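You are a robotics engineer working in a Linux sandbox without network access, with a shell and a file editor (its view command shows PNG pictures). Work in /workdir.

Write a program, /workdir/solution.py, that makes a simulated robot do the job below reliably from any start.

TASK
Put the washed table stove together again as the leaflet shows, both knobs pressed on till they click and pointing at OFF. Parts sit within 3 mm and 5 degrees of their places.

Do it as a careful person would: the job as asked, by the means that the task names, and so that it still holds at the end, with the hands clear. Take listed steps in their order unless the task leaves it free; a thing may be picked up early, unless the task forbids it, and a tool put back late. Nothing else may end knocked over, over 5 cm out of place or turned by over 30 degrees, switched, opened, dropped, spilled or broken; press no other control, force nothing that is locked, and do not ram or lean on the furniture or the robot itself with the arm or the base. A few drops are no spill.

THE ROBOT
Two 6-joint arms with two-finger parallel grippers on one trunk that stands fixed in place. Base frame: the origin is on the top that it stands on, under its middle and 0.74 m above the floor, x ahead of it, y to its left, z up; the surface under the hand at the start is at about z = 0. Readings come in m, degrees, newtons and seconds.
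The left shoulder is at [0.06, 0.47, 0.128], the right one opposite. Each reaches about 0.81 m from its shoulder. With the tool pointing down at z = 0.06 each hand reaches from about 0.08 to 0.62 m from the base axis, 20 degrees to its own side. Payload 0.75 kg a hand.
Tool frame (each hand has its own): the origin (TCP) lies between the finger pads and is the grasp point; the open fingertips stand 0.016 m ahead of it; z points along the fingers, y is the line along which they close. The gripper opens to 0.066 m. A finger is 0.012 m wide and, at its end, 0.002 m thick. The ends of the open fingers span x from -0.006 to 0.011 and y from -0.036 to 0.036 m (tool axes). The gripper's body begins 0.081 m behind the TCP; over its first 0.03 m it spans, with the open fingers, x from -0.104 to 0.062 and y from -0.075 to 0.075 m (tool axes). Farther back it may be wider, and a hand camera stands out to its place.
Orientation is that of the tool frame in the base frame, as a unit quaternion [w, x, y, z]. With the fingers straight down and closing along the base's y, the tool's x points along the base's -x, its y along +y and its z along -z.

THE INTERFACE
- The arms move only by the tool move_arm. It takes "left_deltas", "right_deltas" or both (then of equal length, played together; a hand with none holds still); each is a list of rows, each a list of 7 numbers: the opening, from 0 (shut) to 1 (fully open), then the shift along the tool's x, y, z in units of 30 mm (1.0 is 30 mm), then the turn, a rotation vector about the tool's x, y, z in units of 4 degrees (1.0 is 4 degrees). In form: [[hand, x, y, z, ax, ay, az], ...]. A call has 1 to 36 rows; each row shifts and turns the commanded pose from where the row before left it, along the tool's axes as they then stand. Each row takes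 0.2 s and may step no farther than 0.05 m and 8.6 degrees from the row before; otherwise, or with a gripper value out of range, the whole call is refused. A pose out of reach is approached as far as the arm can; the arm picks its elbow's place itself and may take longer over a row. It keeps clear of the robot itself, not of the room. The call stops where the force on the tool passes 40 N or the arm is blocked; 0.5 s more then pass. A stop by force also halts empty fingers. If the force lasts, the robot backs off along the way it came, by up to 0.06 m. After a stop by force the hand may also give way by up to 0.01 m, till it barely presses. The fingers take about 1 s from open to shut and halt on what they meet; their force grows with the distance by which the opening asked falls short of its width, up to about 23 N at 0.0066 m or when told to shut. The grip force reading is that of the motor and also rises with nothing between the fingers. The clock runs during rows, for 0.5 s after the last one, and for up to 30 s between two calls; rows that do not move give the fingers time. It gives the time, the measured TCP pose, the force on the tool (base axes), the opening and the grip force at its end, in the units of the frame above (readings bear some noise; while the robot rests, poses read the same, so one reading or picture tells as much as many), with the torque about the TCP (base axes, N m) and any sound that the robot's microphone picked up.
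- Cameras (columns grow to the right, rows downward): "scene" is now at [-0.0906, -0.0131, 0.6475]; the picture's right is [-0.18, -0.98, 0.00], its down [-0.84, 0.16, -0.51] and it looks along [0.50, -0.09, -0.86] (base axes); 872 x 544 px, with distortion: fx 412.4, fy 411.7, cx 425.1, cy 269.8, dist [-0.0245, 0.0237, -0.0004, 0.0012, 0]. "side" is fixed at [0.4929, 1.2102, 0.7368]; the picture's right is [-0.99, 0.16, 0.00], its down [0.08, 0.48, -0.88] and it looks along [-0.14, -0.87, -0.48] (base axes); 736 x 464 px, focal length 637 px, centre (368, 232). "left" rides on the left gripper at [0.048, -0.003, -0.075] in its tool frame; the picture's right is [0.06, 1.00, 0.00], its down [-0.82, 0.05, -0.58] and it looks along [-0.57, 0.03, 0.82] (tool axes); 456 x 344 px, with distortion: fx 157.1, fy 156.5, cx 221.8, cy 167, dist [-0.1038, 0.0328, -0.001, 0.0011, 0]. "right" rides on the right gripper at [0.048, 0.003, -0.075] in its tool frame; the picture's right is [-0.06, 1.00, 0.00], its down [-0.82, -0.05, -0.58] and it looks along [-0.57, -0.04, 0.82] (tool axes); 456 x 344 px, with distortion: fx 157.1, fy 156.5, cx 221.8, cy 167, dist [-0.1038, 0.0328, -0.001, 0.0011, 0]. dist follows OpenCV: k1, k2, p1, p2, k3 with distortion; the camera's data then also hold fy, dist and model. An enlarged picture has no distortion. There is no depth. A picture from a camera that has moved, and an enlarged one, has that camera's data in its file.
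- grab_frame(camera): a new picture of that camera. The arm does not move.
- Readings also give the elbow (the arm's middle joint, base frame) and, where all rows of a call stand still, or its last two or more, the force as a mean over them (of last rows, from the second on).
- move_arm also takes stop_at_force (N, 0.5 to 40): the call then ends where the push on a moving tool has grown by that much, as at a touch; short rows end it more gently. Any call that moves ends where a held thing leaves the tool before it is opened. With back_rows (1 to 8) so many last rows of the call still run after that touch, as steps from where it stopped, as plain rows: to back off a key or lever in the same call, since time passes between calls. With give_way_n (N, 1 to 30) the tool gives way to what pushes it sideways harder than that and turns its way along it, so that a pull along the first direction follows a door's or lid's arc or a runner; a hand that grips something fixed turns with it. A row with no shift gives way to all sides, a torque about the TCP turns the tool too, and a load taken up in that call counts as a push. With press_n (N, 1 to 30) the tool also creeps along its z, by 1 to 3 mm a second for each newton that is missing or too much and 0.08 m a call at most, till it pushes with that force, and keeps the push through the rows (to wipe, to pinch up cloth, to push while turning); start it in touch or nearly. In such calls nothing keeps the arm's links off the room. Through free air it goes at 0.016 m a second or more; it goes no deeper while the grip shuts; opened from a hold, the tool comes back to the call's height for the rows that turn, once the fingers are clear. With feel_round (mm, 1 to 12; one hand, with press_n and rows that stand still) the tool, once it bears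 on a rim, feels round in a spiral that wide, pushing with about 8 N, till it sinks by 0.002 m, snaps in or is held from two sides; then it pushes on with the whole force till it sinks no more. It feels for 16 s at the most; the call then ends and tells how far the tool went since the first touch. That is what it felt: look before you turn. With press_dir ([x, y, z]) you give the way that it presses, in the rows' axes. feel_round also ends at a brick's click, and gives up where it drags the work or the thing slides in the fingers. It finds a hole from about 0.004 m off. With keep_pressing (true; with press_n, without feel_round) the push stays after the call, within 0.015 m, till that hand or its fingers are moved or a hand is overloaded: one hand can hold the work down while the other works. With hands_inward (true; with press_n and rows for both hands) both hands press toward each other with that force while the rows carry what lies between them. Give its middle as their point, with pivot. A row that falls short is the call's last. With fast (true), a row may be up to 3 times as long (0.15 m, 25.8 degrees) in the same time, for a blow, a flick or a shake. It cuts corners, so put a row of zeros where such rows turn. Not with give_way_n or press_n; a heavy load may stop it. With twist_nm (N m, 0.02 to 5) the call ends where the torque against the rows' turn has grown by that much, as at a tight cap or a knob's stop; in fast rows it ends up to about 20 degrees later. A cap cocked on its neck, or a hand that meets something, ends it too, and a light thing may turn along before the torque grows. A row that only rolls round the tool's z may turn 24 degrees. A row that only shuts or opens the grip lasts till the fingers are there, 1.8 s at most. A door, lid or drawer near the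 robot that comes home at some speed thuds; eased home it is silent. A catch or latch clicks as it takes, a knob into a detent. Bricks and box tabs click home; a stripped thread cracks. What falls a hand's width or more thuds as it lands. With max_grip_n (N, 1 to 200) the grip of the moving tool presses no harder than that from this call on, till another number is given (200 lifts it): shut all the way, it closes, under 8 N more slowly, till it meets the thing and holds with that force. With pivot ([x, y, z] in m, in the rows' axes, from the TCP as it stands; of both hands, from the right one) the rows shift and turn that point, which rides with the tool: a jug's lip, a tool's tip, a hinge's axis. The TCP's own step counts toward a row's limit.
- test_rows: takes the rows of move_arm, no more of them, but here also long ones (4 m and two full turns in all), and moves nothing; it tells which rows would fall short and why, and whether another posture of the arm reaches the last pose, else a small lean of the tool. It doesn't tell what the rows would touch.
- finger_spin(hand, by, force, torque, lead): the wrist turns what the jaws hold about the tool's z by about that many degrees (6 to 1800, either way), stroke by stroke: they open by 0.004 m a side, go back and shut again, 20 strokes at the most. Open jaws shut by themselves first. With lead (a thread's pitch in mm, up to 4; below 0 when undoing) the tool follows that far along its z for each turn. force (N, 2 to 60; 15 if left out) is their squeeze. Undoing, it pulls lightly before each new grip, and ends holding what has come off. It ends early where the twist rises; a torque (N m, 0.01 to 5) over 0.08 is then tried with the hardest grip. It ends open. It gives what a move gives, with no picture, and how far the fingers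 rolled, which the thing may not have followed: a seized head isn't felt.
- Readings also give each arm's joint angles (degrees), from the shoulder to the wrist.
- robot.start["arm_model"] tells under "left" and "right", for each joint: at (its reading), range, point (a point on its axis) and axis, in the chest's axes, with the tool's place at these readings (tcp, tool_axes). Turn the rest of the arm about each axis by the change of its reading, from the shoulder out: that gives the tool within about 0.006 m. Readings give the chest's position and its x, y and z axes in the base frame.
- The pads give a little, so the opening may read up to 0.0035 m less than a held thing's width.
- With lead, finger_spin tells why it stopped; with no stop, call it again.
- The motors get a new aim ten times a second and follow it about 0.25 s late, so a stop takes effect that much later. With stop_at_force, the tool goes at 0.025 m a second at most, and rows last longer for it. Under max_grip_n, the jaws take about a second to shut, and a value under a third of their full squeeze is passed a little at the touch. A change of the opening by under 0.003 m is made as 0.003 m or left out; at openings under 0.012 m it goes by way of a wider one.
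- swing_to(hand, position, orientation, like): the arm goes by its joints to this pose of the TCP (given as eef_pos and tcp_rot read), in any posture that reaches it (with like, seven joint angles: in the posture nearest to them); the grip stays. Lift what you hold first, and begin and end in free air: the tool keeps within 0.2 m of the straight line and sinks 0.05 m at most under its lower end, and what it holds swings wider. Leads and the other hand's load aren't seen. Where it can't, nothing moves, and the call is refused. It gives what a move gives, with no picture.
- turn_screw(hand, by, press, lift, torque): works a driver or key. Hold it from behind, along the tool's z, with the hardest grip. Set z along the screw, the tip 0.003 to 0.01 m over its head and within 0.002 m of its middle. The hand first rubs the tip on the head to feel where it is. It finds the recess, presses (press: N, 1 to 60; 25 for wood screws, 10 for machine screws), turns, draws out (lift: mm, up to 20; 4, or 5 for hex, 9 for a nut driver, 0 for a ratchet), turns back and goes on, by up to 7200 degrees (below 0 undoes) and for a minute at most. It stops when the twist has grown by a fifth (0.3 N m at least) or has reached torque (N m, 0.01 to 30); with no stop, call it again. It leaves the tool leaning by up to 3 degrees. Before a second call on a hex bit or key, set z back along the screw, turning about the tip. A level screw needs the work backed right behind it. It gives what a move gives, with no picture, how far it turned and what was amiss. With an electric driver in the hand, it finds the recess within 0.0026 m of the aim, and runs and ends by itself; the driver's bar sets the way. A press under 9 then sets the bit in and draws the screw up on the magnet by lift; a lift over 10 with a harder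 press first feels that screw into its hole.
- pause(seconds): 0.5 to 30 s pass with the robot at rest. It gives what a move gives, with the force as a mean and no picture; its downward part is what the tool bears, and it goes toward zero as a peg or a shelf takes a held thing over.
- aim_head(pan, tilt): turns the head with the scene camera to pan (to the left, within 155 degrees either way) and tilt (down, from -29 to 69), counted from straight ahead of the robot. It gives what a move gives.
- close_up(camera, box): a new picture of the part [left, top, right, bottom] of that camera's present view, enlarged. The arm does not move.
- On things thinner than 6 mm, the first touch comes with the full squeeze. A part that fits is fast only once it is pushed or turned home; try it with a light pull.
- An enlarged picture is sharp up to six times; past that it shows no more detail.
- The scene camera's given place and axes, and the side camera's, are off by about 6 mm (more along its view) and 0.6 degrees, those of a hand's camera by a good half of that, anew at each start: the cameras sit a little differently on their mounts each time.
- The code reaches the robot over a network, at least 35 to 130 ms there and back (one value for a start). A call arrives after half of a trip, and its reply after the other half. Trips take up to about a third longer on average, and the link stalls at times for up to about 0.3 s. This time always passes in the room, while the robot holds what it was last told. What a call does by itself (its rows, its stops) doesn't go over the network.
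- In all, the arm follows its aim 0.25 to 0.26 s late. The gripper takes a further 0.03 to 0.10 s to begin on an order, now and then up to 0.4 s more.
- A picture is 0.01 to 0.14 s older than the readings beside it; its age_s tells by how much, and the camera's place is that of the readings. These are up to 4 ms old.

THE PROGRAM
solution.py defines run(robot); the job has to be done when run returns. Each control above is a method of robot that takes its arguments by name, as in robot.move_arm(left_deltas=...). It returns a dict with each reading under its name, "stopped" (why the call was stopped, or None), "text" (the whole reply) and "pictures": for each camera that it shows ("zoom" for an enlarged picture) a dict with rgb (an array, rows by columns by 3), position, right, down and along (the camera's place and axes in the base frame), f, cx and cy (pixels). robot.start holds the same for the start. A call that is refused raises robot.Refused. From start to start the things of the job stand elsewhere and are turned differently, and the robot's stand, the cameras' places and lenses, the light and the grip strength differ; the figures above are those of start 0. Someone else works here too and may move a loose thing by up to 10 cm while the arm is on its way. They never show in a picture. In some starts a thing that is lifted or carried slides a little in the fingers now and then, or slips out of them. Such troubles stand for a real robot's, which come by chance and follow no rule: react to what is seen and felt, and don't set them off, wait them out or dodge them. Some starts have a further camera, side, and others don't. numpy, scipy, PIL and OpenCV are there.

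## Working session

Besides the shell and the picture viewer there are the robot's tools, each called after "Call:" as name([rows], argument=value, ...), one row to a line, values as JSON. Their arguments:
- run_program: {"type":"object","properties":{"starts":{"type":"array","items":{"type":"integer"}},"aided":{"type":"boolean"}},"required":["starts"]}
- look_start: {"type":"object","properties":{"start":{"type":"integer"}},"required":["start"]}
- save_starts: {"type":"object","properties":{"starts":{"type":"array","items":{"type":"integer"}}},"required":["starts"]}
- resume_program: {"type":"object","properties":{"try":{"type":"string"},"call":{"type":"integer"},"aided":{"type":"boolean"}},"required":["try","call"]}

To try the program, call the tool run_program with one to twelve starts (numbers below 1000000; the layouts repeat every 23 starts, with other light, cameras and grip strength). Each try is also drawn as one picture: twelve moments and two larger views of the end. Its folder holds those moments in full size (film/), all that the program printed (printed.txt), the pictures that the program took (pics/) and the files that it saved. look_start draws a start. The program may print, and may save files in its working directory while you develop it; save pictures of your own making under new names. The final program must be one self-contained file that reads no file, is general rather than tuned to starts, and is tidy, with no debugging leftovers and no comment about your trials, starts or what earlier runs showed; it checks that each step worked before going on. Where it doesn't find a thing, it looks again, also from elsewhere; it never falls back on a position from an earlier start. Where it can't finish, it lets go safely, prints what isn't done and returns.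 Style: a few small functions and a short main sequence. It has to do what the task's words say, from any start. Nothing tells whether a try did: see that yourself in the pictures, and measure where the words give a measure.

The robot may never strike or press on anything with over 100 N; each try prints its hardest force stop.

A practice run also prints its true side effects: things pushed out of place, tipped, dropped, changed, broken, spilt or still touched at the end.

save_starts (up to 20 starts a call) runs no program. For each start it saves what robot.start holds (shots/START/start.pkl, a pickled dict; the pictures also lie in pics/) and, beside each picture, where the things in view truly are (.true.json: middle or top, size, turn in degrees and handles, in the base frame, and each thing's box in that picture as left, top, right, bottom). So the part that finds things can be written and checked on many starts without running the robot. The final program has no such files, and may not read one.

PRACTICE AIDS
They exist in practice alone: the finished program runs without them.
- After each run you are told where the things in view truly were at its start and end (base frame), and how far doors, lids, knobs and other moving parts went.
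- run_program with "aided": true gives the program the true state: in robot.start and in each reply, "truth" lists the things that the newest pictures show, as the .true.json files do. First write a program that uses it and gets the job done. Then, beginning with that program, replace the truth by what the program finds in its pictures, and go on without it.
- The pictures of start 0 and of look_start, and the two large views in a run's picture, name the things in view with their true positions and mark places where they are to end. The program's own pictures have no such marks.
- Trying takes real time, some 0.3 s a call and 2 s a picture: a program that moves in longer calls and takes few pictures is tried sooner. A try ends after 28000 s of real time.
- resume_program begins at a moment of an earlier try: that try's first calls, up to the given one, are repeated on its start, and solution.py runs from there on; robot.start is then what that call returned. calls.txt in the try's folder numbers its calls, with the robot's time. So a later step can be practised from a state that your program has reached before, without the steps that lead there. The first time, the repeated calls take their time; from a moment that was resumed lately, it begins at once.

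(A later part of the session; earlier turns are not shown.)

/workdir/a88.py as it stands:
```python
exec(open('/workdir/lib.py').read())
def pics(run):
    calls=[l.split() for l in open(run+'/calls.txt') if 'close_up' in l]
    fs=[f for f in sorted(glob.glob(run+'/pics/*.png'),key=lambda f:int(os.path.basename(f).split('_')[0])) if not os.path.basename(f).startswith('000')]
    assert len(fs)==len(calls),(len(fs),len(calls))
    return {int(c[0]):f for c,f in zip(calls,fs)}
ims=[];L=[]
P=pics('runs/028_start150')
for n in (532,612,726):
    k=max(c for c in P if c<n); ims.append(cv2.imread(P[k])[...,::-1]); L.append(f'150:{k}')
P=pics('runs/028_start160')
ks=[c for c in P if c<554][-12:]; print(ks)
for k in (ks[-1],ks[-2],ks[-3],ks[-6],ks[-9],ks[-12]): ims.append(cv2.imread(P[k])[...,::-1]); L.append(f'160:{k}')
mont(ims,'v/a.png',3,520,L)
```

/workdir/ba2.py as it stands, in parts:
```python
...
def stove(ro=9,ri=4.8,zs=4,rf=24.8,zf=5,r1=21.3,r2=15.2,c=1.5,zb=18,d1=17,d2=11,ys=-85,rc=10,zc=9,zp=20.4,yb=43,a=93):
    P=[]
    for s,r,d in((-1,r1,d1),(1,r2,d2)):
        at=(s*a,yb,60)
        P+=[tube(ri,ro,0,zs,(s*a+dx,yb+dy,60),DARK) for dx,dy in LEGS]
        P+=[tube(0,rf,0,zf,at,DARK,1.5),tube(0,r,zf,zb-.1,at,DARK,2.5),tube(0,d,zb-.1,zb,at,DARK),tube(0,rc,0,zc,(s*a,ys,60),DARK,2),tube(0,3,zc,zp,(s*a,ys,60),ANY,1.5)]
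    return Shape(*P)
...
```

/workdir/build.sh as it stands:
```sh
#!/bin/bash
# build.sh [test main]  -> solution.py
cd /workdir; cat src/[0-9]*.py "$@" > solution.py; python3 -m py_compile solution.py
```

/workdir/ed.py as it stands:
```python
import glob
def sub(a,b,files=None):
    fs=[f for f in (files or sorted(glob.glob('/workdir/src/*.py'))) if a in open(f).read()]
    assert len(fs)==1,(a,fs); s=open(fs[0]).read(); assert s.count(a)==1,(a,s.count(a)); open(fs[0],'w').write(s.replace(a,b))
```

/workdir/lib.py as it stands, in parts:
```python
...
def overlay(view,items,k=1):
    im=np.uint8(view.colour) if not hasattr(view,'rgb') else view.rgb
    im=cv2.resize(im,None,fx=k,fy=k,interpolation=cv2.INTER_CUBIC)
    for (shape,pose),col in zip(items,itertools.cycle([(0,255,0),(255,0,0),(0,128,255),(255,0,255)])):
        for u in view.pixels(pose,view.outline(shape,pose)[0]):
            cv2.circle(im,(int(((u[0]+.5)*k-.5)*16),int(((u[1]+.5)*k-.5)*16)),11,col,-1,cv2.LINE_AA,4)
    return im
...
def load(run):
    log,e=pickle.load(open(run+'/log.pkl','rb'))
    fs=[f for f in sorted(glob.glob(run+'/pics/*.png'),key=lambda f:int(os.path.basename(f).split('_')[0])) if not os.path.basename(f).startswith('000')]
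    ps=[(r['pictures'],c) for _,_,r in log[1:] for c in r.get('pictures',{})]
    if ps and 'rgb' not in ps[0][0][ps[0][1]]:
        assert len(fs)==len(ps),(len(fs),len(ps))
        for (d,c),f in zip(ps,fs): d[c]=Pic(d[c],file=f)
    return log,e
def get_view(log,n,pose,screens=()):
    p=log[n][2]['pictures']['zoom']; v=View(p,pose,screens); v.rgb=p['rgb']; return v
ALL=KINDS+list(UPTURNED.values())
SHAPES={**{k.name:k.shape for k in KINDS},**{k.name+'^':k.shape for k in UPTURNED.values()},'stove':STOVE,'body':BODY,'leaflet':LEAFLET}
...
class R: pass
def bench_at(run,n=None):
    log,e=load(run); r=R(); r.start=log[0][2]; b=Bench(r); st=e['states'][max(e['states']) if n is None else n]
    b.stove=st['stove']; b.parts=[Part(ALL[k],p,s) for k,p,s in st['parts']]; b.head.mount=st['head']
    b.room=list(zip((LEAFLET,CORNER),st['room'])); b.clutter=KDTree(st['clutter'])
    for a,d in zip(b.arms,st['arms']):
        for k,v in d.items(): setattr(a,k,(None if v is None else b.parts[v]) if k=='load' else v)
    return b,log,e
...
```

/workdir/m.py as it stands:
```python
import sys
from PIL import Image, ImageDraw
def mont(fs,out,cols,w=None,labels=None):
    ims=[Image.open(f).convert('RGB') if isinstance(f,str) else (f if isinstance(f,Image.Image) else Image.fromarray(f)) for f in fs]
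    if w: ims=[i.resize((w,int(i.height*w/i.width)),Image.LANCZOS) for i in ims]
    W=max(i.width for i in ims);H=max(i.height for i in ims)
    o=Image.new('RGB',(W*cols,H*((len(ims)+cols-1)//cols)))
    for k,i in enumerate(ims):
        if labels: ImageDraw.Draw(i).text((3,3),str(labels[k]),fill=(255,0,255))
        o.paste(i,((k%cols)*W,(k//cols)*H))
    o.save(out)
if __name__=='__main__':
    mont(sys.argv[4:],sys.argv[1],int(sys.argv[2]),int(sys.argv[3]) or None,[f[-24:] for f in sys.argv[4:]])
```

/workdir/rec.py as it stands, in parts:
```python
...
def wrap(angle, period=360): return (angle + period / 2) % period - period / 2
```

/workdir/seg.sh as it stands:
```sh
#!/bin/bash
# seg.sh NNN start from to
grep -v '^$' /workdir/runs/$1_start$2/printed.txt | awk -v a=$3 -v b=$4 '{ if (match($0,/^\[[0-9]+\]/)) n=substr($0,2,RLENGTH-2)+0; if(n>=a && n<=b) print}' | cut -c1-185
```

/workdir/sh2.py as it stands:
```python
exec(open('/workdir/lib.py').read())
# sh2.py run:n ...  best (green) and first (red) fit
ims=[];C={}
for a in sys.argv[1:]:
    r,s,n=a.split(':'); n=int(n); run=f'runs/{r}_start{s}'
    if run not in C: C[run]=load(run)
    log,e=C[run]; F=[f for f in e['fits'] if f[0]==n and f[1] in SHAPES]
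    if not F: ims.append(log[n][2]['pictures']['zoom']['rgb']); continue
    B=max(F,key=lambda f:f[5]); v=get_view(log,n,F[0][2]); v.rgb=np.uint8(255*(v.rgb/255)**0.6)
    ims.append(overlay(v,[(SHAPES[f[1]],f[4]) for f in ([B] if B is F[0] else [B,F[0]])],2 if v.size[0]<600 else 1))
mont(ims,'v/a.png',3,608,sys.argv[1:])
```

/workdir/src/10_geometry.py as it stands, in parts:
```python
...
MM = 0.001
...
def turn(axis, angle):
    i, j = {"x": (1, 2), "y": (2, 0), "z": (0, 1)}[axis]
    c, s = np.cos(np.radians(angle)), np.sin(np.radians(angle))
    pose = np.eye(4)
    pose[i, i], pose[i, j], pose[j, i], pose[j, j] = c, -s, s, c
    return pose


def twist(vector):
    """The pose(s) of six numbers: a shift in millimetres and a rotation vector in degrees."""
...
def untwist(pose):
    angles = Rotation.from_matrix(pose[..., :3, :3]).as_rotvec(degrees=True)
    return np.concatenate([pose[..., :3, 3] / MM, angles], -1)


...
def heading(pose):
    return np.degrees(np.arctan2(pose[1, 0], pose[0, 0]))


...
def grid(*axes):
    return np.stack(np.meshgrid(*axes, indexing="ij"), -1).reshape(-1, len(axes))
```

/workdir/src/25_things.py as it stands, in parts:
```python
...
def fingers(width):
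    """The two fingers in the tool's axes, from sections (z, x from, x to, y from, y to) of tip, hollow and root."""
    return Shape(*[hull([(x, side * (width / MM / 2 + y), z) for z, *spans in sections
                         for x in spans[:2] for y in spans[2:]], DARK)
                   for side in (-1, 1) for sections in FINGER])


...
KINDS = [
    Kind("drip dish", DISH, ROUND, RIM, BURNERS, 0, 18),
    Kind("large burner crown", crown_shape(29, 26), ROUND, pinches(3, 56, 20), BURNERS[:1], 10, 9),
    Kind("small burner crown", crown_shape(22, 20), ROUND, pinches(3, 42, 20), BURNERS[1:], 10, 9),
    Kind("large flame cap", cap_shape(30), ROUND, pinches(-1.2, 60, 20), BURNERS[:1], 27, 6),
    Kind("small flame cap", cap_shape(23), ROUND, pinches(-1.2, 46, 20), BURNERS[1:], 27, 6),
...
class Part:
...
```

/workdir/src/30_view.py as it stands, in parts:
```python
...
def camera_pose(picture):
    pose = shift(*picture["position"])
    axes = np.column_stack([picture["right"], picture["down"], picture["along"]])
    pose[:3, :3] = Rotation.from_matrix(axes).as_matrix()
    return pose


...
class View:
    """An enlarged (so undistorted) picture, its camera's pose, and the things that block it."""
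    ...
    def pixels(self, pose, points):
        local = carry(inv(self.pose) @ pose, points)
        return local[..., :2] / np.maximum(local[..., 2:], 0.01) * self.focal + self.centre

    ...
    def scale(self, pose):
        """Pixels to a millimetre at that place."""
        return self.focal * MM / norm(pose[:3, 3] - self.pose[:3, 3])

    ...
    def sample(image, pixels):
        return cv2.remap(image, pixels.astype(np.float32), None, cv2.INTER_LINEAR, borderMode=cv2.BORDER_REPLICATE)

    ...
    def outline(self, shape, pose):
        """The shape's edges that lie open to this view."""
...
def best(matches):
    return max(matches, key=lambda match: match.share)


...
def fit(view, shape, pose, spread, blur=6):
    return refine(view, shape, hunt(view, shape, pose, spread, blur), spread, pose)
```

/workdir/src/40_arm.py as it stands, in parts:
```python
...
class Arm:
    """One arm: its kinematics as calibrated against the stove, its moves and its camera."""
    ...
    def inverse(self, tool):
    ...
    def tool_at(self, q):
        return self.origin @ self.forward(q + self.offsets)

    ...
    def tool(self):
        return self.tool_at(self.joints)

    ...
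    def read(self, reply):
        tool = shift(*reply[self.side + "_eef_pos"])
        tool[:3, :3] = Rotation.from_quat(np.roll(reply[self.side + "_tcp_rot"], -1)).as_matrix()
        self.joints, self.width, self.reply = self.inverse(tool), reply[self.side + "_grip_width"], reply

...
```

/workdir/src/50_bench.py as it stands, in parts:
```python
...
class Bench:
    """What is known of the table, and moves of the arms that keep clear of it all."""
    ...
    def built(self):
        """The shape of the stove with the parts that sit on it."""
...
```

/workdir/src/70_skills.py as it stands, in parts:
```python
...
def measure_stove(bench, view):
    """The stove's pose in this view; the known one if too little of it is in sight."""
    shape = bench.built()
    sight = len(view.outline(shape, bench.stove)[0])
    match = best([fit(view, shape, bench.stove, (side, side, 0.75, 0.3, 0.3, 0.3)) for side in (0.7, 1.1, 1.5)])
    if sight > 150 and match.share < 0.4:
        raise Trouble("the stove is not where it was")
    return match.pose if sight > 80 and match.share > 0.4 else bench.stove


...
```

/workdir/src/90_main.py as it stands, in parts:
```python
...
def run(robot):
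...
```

View /workdir/v/a.png

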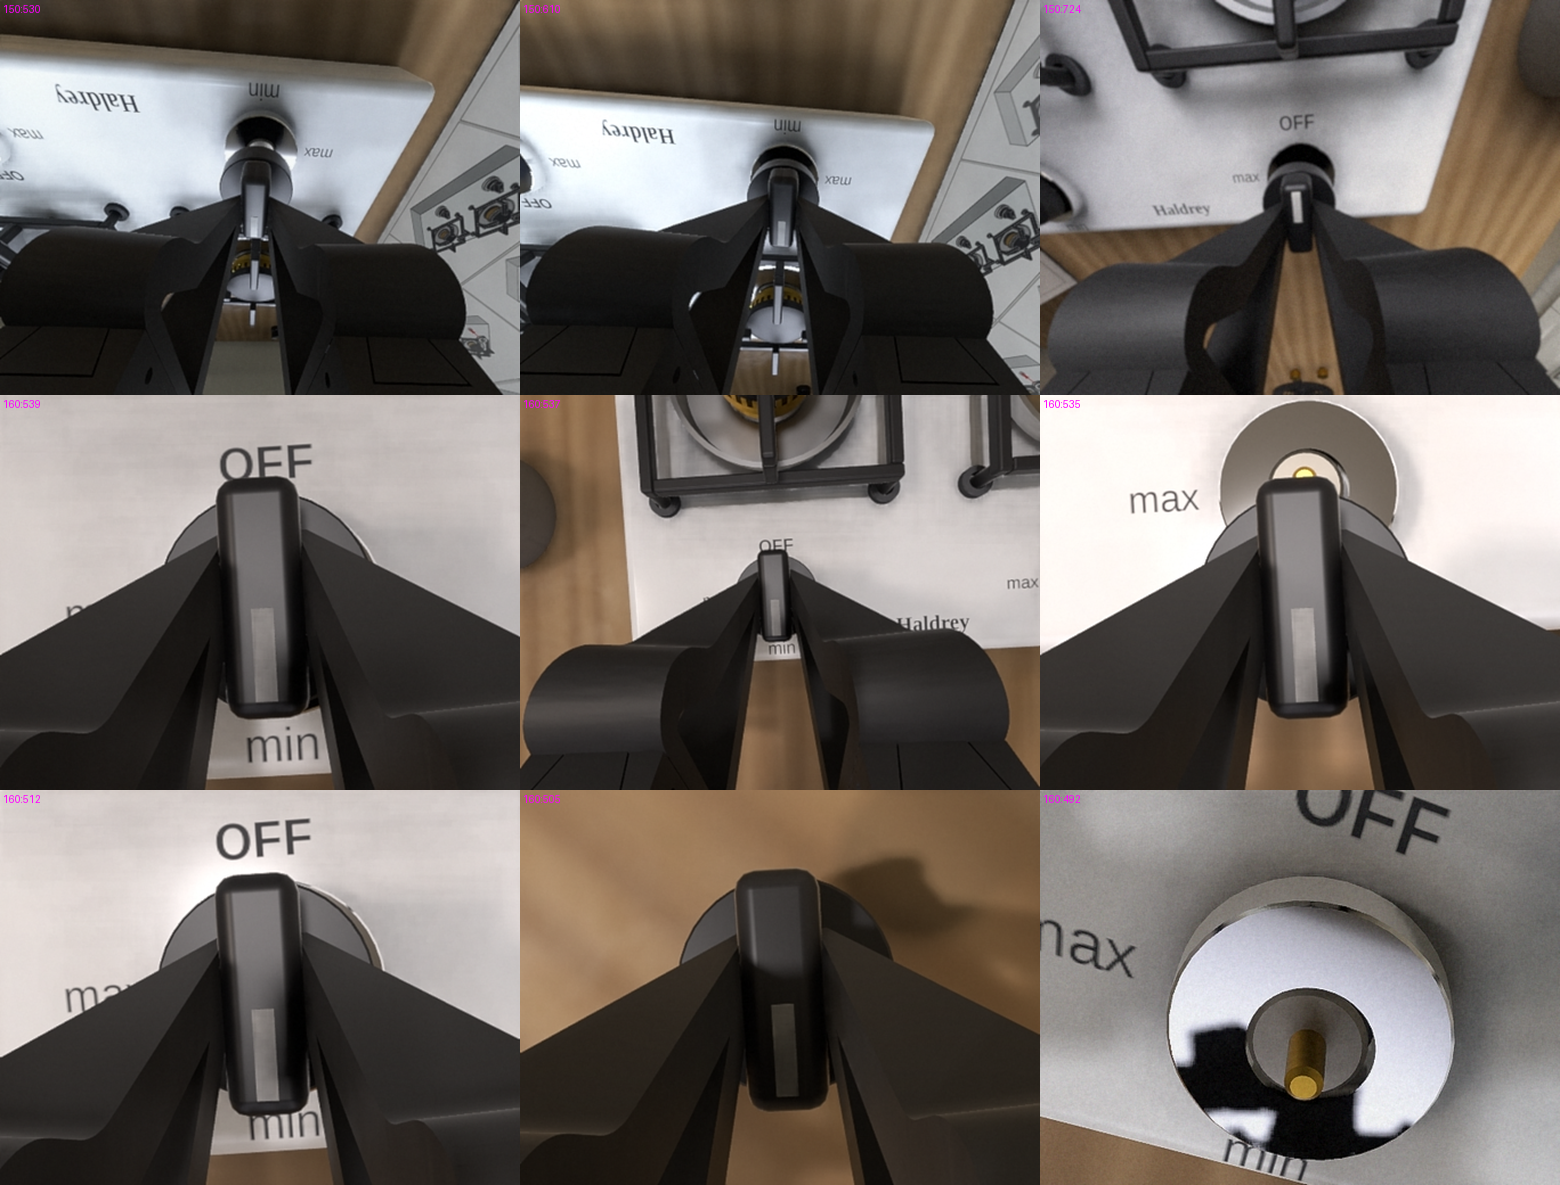

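```bash
cd /workdir && cat > a89.py <<'E'
exec(open('/workdir/lib.py').read())
from multiprocessing import Pool
def job(run):
    log,e=load(run); out=[]; by={}
    for f in e['fits']:
        if f[1]=='stove knob': by.setdefault(f[0],[]).append(f)
    for n,F in by.items():
        f=max(F,key=lambda f:f[5]); T=[t for t in log[n][2].get('truth') or [] if t['name']=='stove knob']
        if not T or f[5]<0.25: continue
        t=min(T,key=lambda t:norm(np.array(t['centre'][:2])-f[4][:2,3])); d=wrap(heading(f[4])-t['yaw'])
        if norm(np.array(t['centre'][:2])-f[4][:2,3])>0.008 or abs(wrap(d,180))>15: continue
        P=f[4] if abs(d)<90 else f[4]@turn('z',180)
        v=get_view(log,n,f[2]); pts=grid(np.arange(-5,5.1,.5),np.arange(-16,16.1,1),[27.9])*MM
        img=v.sample(v.colour,v.pixels(P[None],pts)).mean(2).reshape(21,33)
        out.append((run,n,log[n][1]['camera'],abs(d)>90,f[5],v.scale(P),img))
    return out
runs=sorted(glob.glob('runs/022_start*')+glob.glob('runs/023_start*')+glob.glob('runs/026_start*')+glob.glob('runs/029_start*')+glob.glob('runs/020_start*'))
with Pool(2) as p: D=sum(p.map(job,runs),[])
pickle.dump(D,open('knobs.pkl','wb')); print(len(D),sum(d[3] for d in D),[(d[0][5:],d[1],d[2]) for d in D if d[3]])
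E
OMP_NUM_THREADS=1 python3 a89.py
cat > a90.py <<'E'
exec(open('/workdir/lib.py').read())
ims=[];L=[]
exec(open('a88.py').read().split('ims=[]')[0].split('\n',1)[1])
P=pics('runs/028_start160')
for k in (497,499,508,510,531,533): ims.append(cv2.imread(P[k])[...,::-1]); L.append(f'160:{k}')
mont(ims,'v/a.png',3,400,L)
E
python3 a90.py
```

```text
778 5 [('026_start134', 880, 'left'), ('029_start160', 431, 'right'), ('029_start160', 434, 'right'), ('029_start160', 438, 'right'), ('029_start160', 453, 'right')]
```

View /workdir/v/a.png

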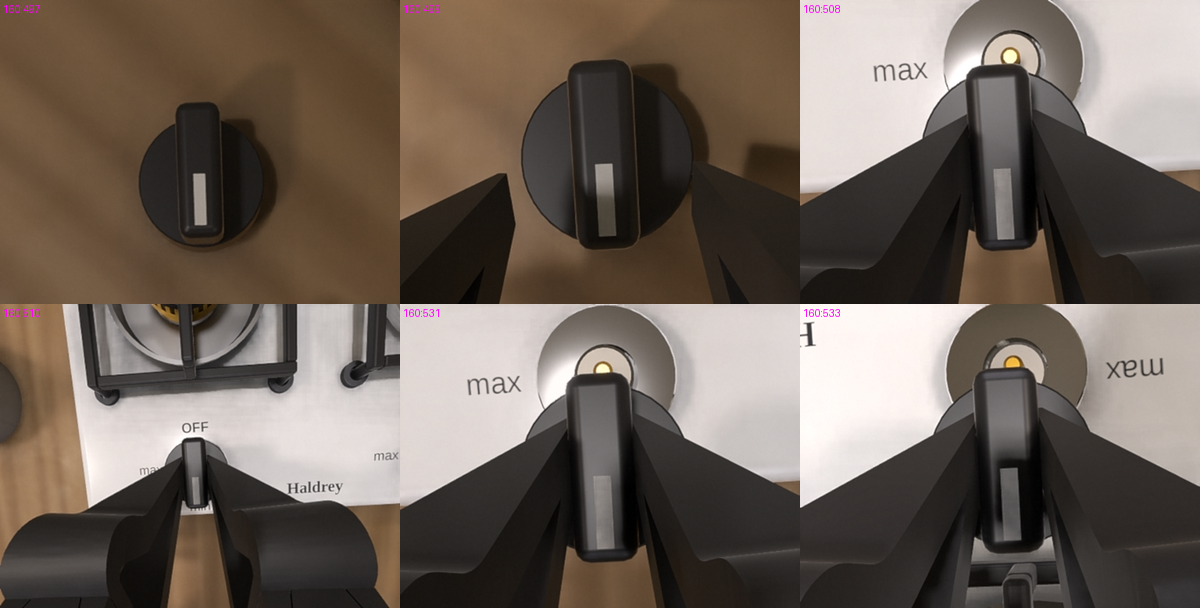

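```bash
cd /workdir && ./seg.sh 029 160 420 462 | grep -v ' move '; python3 sh2.py 029:160:431 029:160:434 029:160:438 029:160:453 029:160:455 026:134:880; cat > a91.py <<'E'
exec(open('/workdir/lib.py').read())
D=pickle.load(open('knobs.pkl','rb'))
xs=np.arange(-5,5.1,.5); ys=np.arange(-16,16.1,1)
def feat(img,s):
    rows=(ys*s>=4)&(ys*s<=12); line=img[10][rows].mean(); side=img[np.isin(xs,(-3,3))][:,rows].mean(1)
    return line,side.mean(),side.max()
for cam in ('scene','hand'):
    S=[d for d in D if (d[2]=='scene')==(cam=='scene')]
    A=np.array([feat(d[6],1) for d in S]); B=np.array([feat(d[6],-1) for d in S])
    for name,v in (('plain',A[:,0]/B[:,0]),('contrast',(A[:,0]/A[:,1])/(B[:,0]/B[:,1])),('max',(A[:,0]/A[:,2])/(B[:,0]/B[:,2]))):
        o=np.argsort(v)[:6]; print(cam,len(S),name,[(S[k][0][5:],S[k][1],round(float(v[k]),2)) for k in o],np.percentile(v,[2,10,50]))
E
python3 a91.py
```

```text
[420] ==== stove knob right cost 3.6 grasp 6 seat 0 from [ 705.0 -376.0   -0.0] cpu 11.7
[423]   approach stove knob 0.86*/0.86 [ 1.4  1.3 -0.6  0.5 -0.2 -1.2] at [ 703 -376   -1] err [-2.0 -1.0 -0.8] tilt 0.5/0 yaw -0.0 
[425]   approach stove knob 0.78*/0.79 [-0.3 -0.7  0.8  0.1  0.1  0.1] at [ 704 -376    0] err [-1.2 -0.7 -0.0] tilt 0.6/0 yaw 0.1 
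[431]   hold stove knob 0.54*/0.54/0.54/0.35/0.55/0.30/0.27 [ 10.0   0.0   4.7 -84.8  -0.4 158.3] at [ 704 -374   36] err [-0.8  0.1  0.9] tilt 0.8/1 yaw -179.5 
[434]   hold stove knob 0.51*/0.51/0.52/0.36/0.34/0.42/0.25 [ 0.1  0.0 -0.0  0.0 -0.1  0.0] at [ 234 -113  121] err [ 0.1  0.8 -0.4] tilt 0.4/1 yaw -179.3 
[436]   fit stove 0.61 286 [-0.3 -0.1 -1.0 -0.2  0.1 -0.1] at [330  -4  -1] -0.5
[436]   fit stove 0.61 285 [-0.3 -0.1 -1.0 -0.2  0.1 -0.1] at [330  -4  -1] -0.5
[436]   fit stove 0.62 287 [-0.3 -0.1 -1.0 -0.2  0.1 -0.1] at [330  -4  -1] -0.5
[438]   hold stove knob 0.51*/0.51/0.53/0.22/0.33/0.47/0.31 [ 0.0  0.0 -0.1  0.0 -0.0  0.0] at [237 -88  90] err [ 0.6  0.2  0.6] tilt 0.5/1 yaw -179.6 
[453]   hold stove knob 0.32/0.40/0.53*/0.19/0.52/0.30/0.30 [ 0.7 -1.7 -1.3 -4.0 -5.7 -2.1] at [ 236 -116  122] err [-0.8  0.5  0.9] tilt 6.9/5 yaw -179.4 
[455]   hold stove knob 0.51*/0.51/0.53/0.19/0.35/0.33/0.38 [   8.9   -1.2    6.4  100.5  -12.2 -148.7] at [ 241 -118  116] err [ 1.2  0.3  0.3] tilt 0.1/4 yaw 0.4 
Looking again: the right arm cannot go there.
scene 319 plain [('020_start72', 574, 3.66), ('026_start129', 1349, 4.42), ('026_start129', 548, 4.42), ('026_start129', 635, 4.43), ('026_start129', 455, 4.44), ('026_start129', 900, 4.44)] [ 4.6  4.9  5.4]
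scene 319 contrast [('020_start72', 574, 3.47), ('026_start137', 76, 3.91), ('022_start83', 78, 4.06), ('026_start137', 474, 4.13), ('026_start137', 218, 4.29), ('023_start103', 78, 4.3)] [ 4.4  4.7  5.4]
scene 319 max [('020_start72', 574, 3.53), ('026_start137', 76, 3.77), ('022_start83', 78, 3.9), ('026_start137', 474, 4.04), ('023_start103', 78, 4.11), ('023_start103', 658, 4.14)] [ 4.2  4.5  5.3]
hand 459 plain [('029_start160', 431, 0.69), ('026_start134', 880, 0.79), ('026_start134', 876, 0.89), ('029_start160', 434, 1.0), ('029_start160', 438, 1.07), ('029_start160', 453, 1.11)] [ 1.3  2.0  4.1]
hand 459 contrast [('022_start60', 812, 0.74), ('022_start81', 434, 1.01), ('022_start81', 438, 1.03), ('029_start150', 531, 1.08), ('026_start127', 668, 1.08), ('026_start129', 1377, 1.1)] [ 1.3  2.1  4.2]
hand 459 max [('022_start60', 812, 0.76), ('022_start81', 434, 1.02), ('022_start81', 438, 1.04), ('026_start129', 1377, 1.06), ('026_start127', 668, 1.1), ('026_start129', 1373, 1.1)] [ 1.2  2.0  4.1]
```

View /workdir/v/a.png

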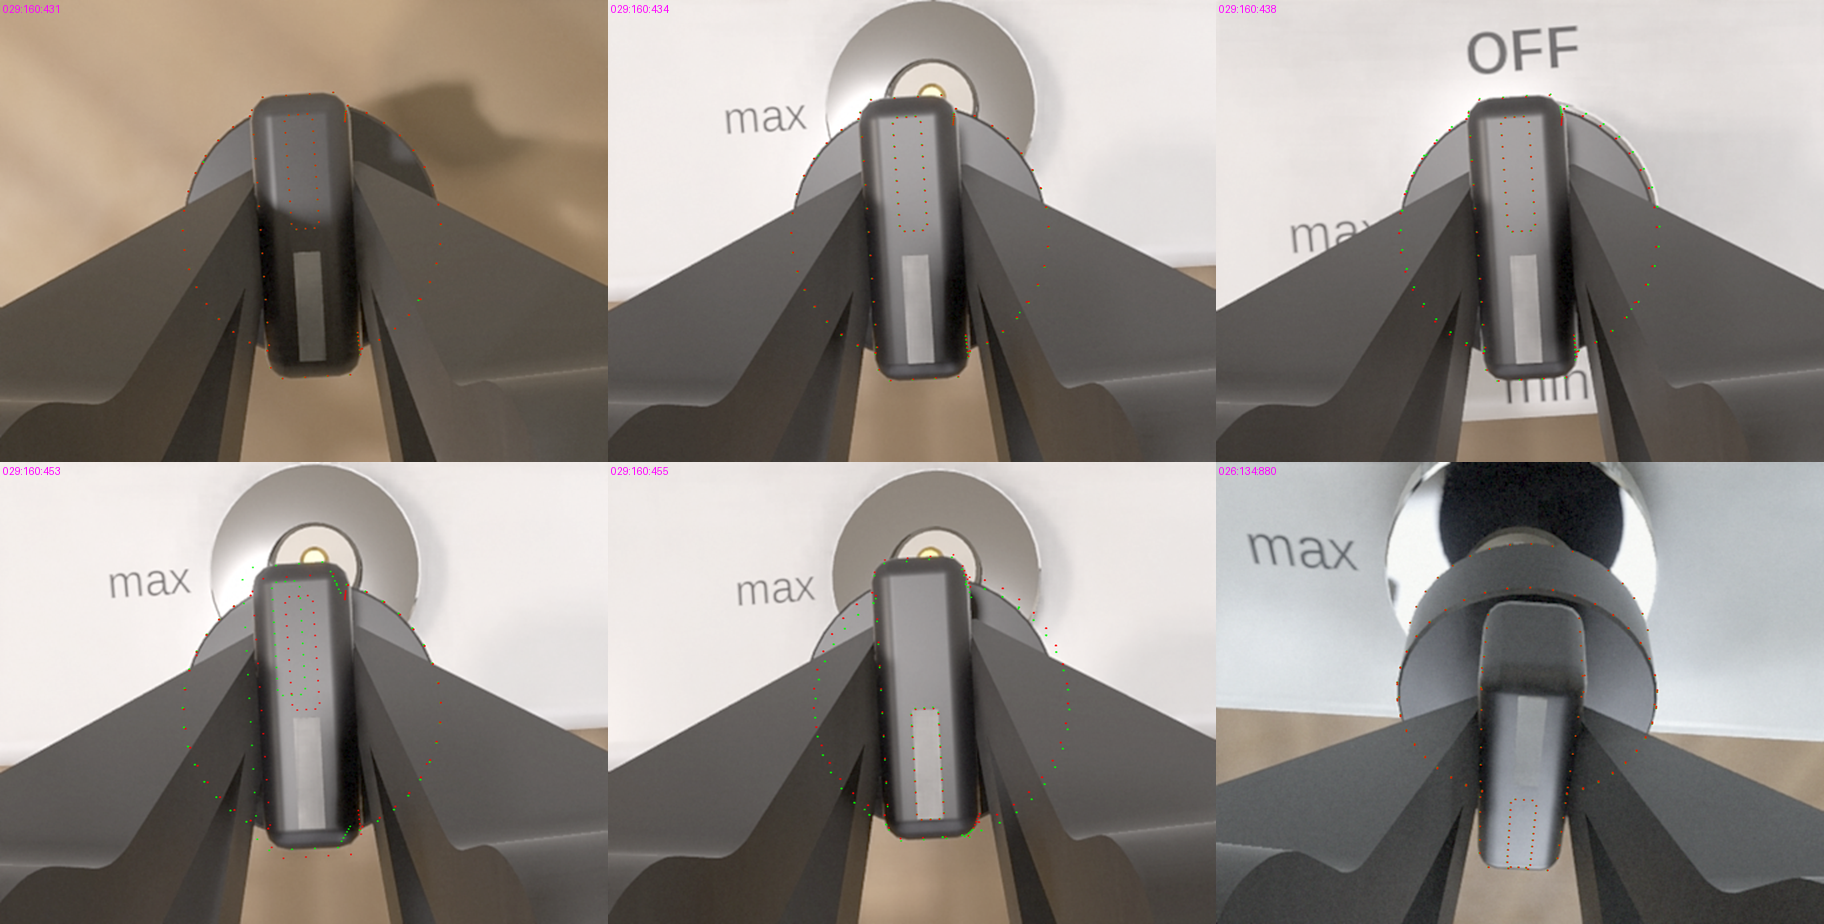

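```bash
cd /workdir && python3 - <<'E'
from ed import sub
sub("if behind > 1.15 * ahead:","if behind > 2 * ahead:")
sub("A knob whose turn is in doubt is tried all round; its white line tells its way.","A knob whose turn is in doubt is tried all round; its white line, far brighter than any gloss, tells its way.")
E
cat > a92.py <<'E'
exec(open('/workdir/lib.py').read())
from multiprocessing import Pool
def job(run):
    log,e=load(run); out=[]; by={}; rng=np.random.default_rng(1)
    for f in e['fits']:
        if f[1]=='stove' and f[7] is not None and f[7][2]==0.75: by.setdefault(f[0],[]).append(f)
    r=R(); r.start=log[0][2]; b=Bench(r)
    for n,F in by.items():
        st=e['states'][max(k for k in e['states'] if k<=n)]
        b.stove=st['stove']; b.parts=[Part(ALL[k],p,s) for k,p,s in st['parts']]
        side=log[n][1]['camera']; mount=st['arms'][side=='right']['mount']; tool=F[0][2]@inv(mount); w=log[n-1][2][side+'_grip_width']
        H=[f for f in e['fits'] if f[0]==n+2 and f[1] in SHAPES]
        if not H: continue
        h=max(H,key=lambda f:f[5]); hold=mount@inv(h[2])@h[4]
        v=get_view(log,n,F[0][2],[(fingers(w),tool),(SHAPES[h[1]],tool@hold)]); shape=b.built()
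        sight=len(v.outline(shape,b.stove)[0]); good=max(F,key=lambda f:f[5])
        bad=None
        if rng.random()<0.35:
            a=rng.uniform(0,6.3); d=rng.uniform(10,60); P=b.stove@twist([d*np.cos(a),d*np.sin(a),0,0,0,0])
            bad=(d,len(v.outline(shape,P)[0]),max(fit(v,shape,P,(s,s,.75,.3,.3,.3)).share for s in (.7,1.1,1.5)))
        out.append((run[5:],n,h[1],sight,good[5],bad))
    return out
runs=sorted(glob.glob('runs/022_start*')+glob.glob('runs/026_start*')+glob.glob('runs/029_start*'))
with Pool(2) as p: D=sum(p.map(job,runs),[])
pickle.dump(D,open('stoves.pkl','wb'))
for k in KINDS:
    S=[d for d in D if d[2]==k.name and d[3]>80]; print(k.name,len(S),np.round(np.percentile([d[4] for d in S],[0,5,25,50]),2).tolist())
B=[d[5][2] for d in D if d[5] and d[5][1]>150]; print('displaced',len(B),np.round(np.percentile(B,[25,50,75,90,97,100]),2).tolist())
E
time OMP_NUM_THREADS=1 python3 a92.py
```

```text
drip dish 52 [0.53, 0.69, 0.75, 0.81]
large burner crown 27 [0.72, 0.74, 0.78, 0.84]
small burner crown 26 [0.72, 0.74, 0.87, 0.9]
large flame cap 26 [0.7, 0.72, 0.78, 0.85]
small flame cap 26 [0.82, 0.85, 0.86, 0.89]
pan stand 40 [0.59, 0.63, 0.69, 0.82]
knob bezel 52 [0.45, 0.58, 0.63, 0.67]
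stove knob 55 [0.4, 0.49, 0.6, 0.65]
displaced 120 [0.11, 0.17, 0.23, 0.27, 0.3, 0.34]
real	3m26.560s
user	6m13.432s
sys	0m7.258s
```

```bash
cd /workdir && cat > a93.py <<'E'
exec(open('/workdir/lib.py').read())
import json
exec(open('a88.py').read().split('ims=[]')[0].split('\n',1)[1])
P=pics('runs/028_start150'); b,log,e=bench_at('runs/029_start150',517); ims=[]
for k,arm in ((530,b.arms[0]),(610,b.arms[0]),(724,b.arms[1])):
    j=json.load(open(P[k][:-4]+'.json')); j['rgb']=cv2.imread(P[k])[...,::-1].copy()
    raw=Arm(b.robot,arm.side); q=raw.inverse(camera_pose(j)@inv(raw.mount)); tool=arm.tool_at(q)
    v=View(j,tool@arm.mount,[(fingers(0.0095),tool)]); v.rgb=np.uint8(255*(j['rgb']/255)**.6); shape=b.built()
    M=[fit(v,shape,b.stove,(s,s,.75,.3,.3,.3)) for s in (.7,1.1,1.5)]+[fit(v,shape,b.stove,(3,3,2,1,1,1))]
    print(k,[(round(m.share,2),m.count) for m in M],untwist(inv(b.stove)@best(M).pose)); ims.append(overlay(v,[(shape,best(M[:3]).pose)],2))
mont(ims,'v/a.png',3,608,[530,610,724])
E
python3 a93.py
```

```text
530 [(0.3, 183), (0.29, 181), (0.3, 185), (0.3, 184)] [-0.1  6.2 -3.9 -0.3  2.3 -0.9]
610 [(0.34, 164), (0.36, 175), (0.29, 135), (0.31, 148)] [ 2.4 -1.7 -1.5  0.5  0.6 -0.6]
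724 [(0.32, 184), (0.31, 181), (0.3, 171), (0.37, 215)] [-0.2 -1.2 -1.2 -0.0  2.1  0.3]
```

View /workdir/v/a.png

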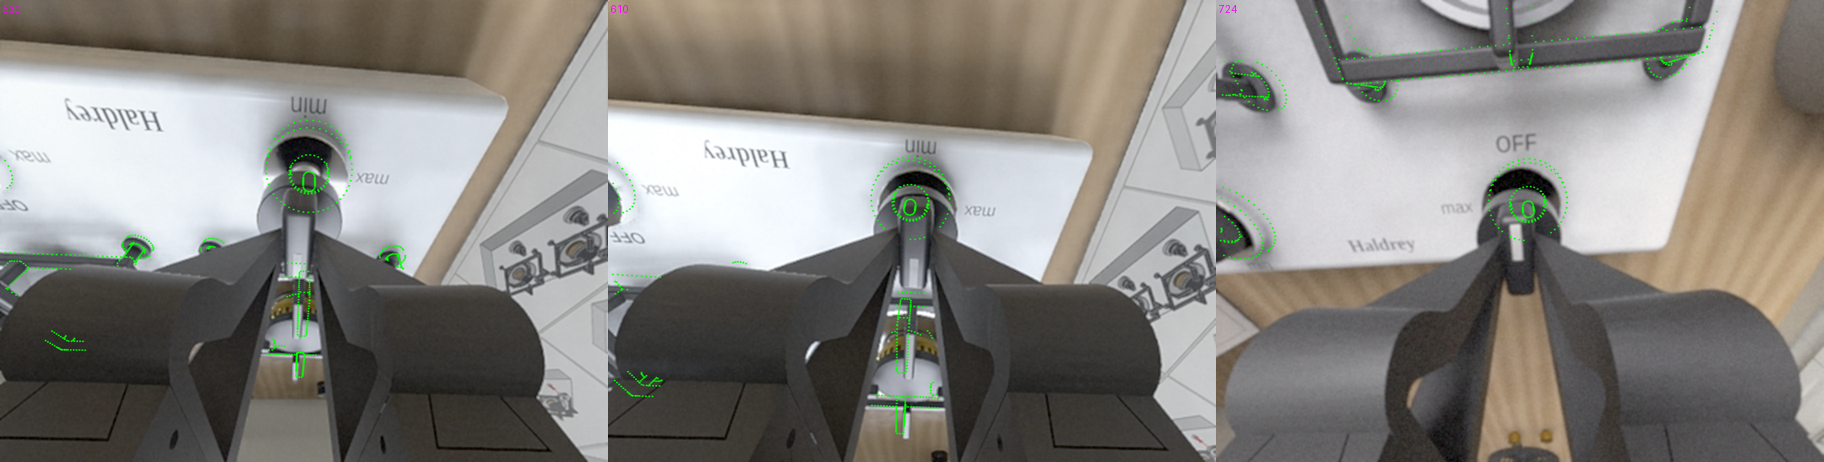

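```bash
cd /workdir && python3 - <<'E'
from ed import sub
sub("if sight > 150 and match.share < 0.4:","if sight > 150 and match.share < 0.3:")
E
./build.sh rec.py trace.py
```

```text
(no output)
```

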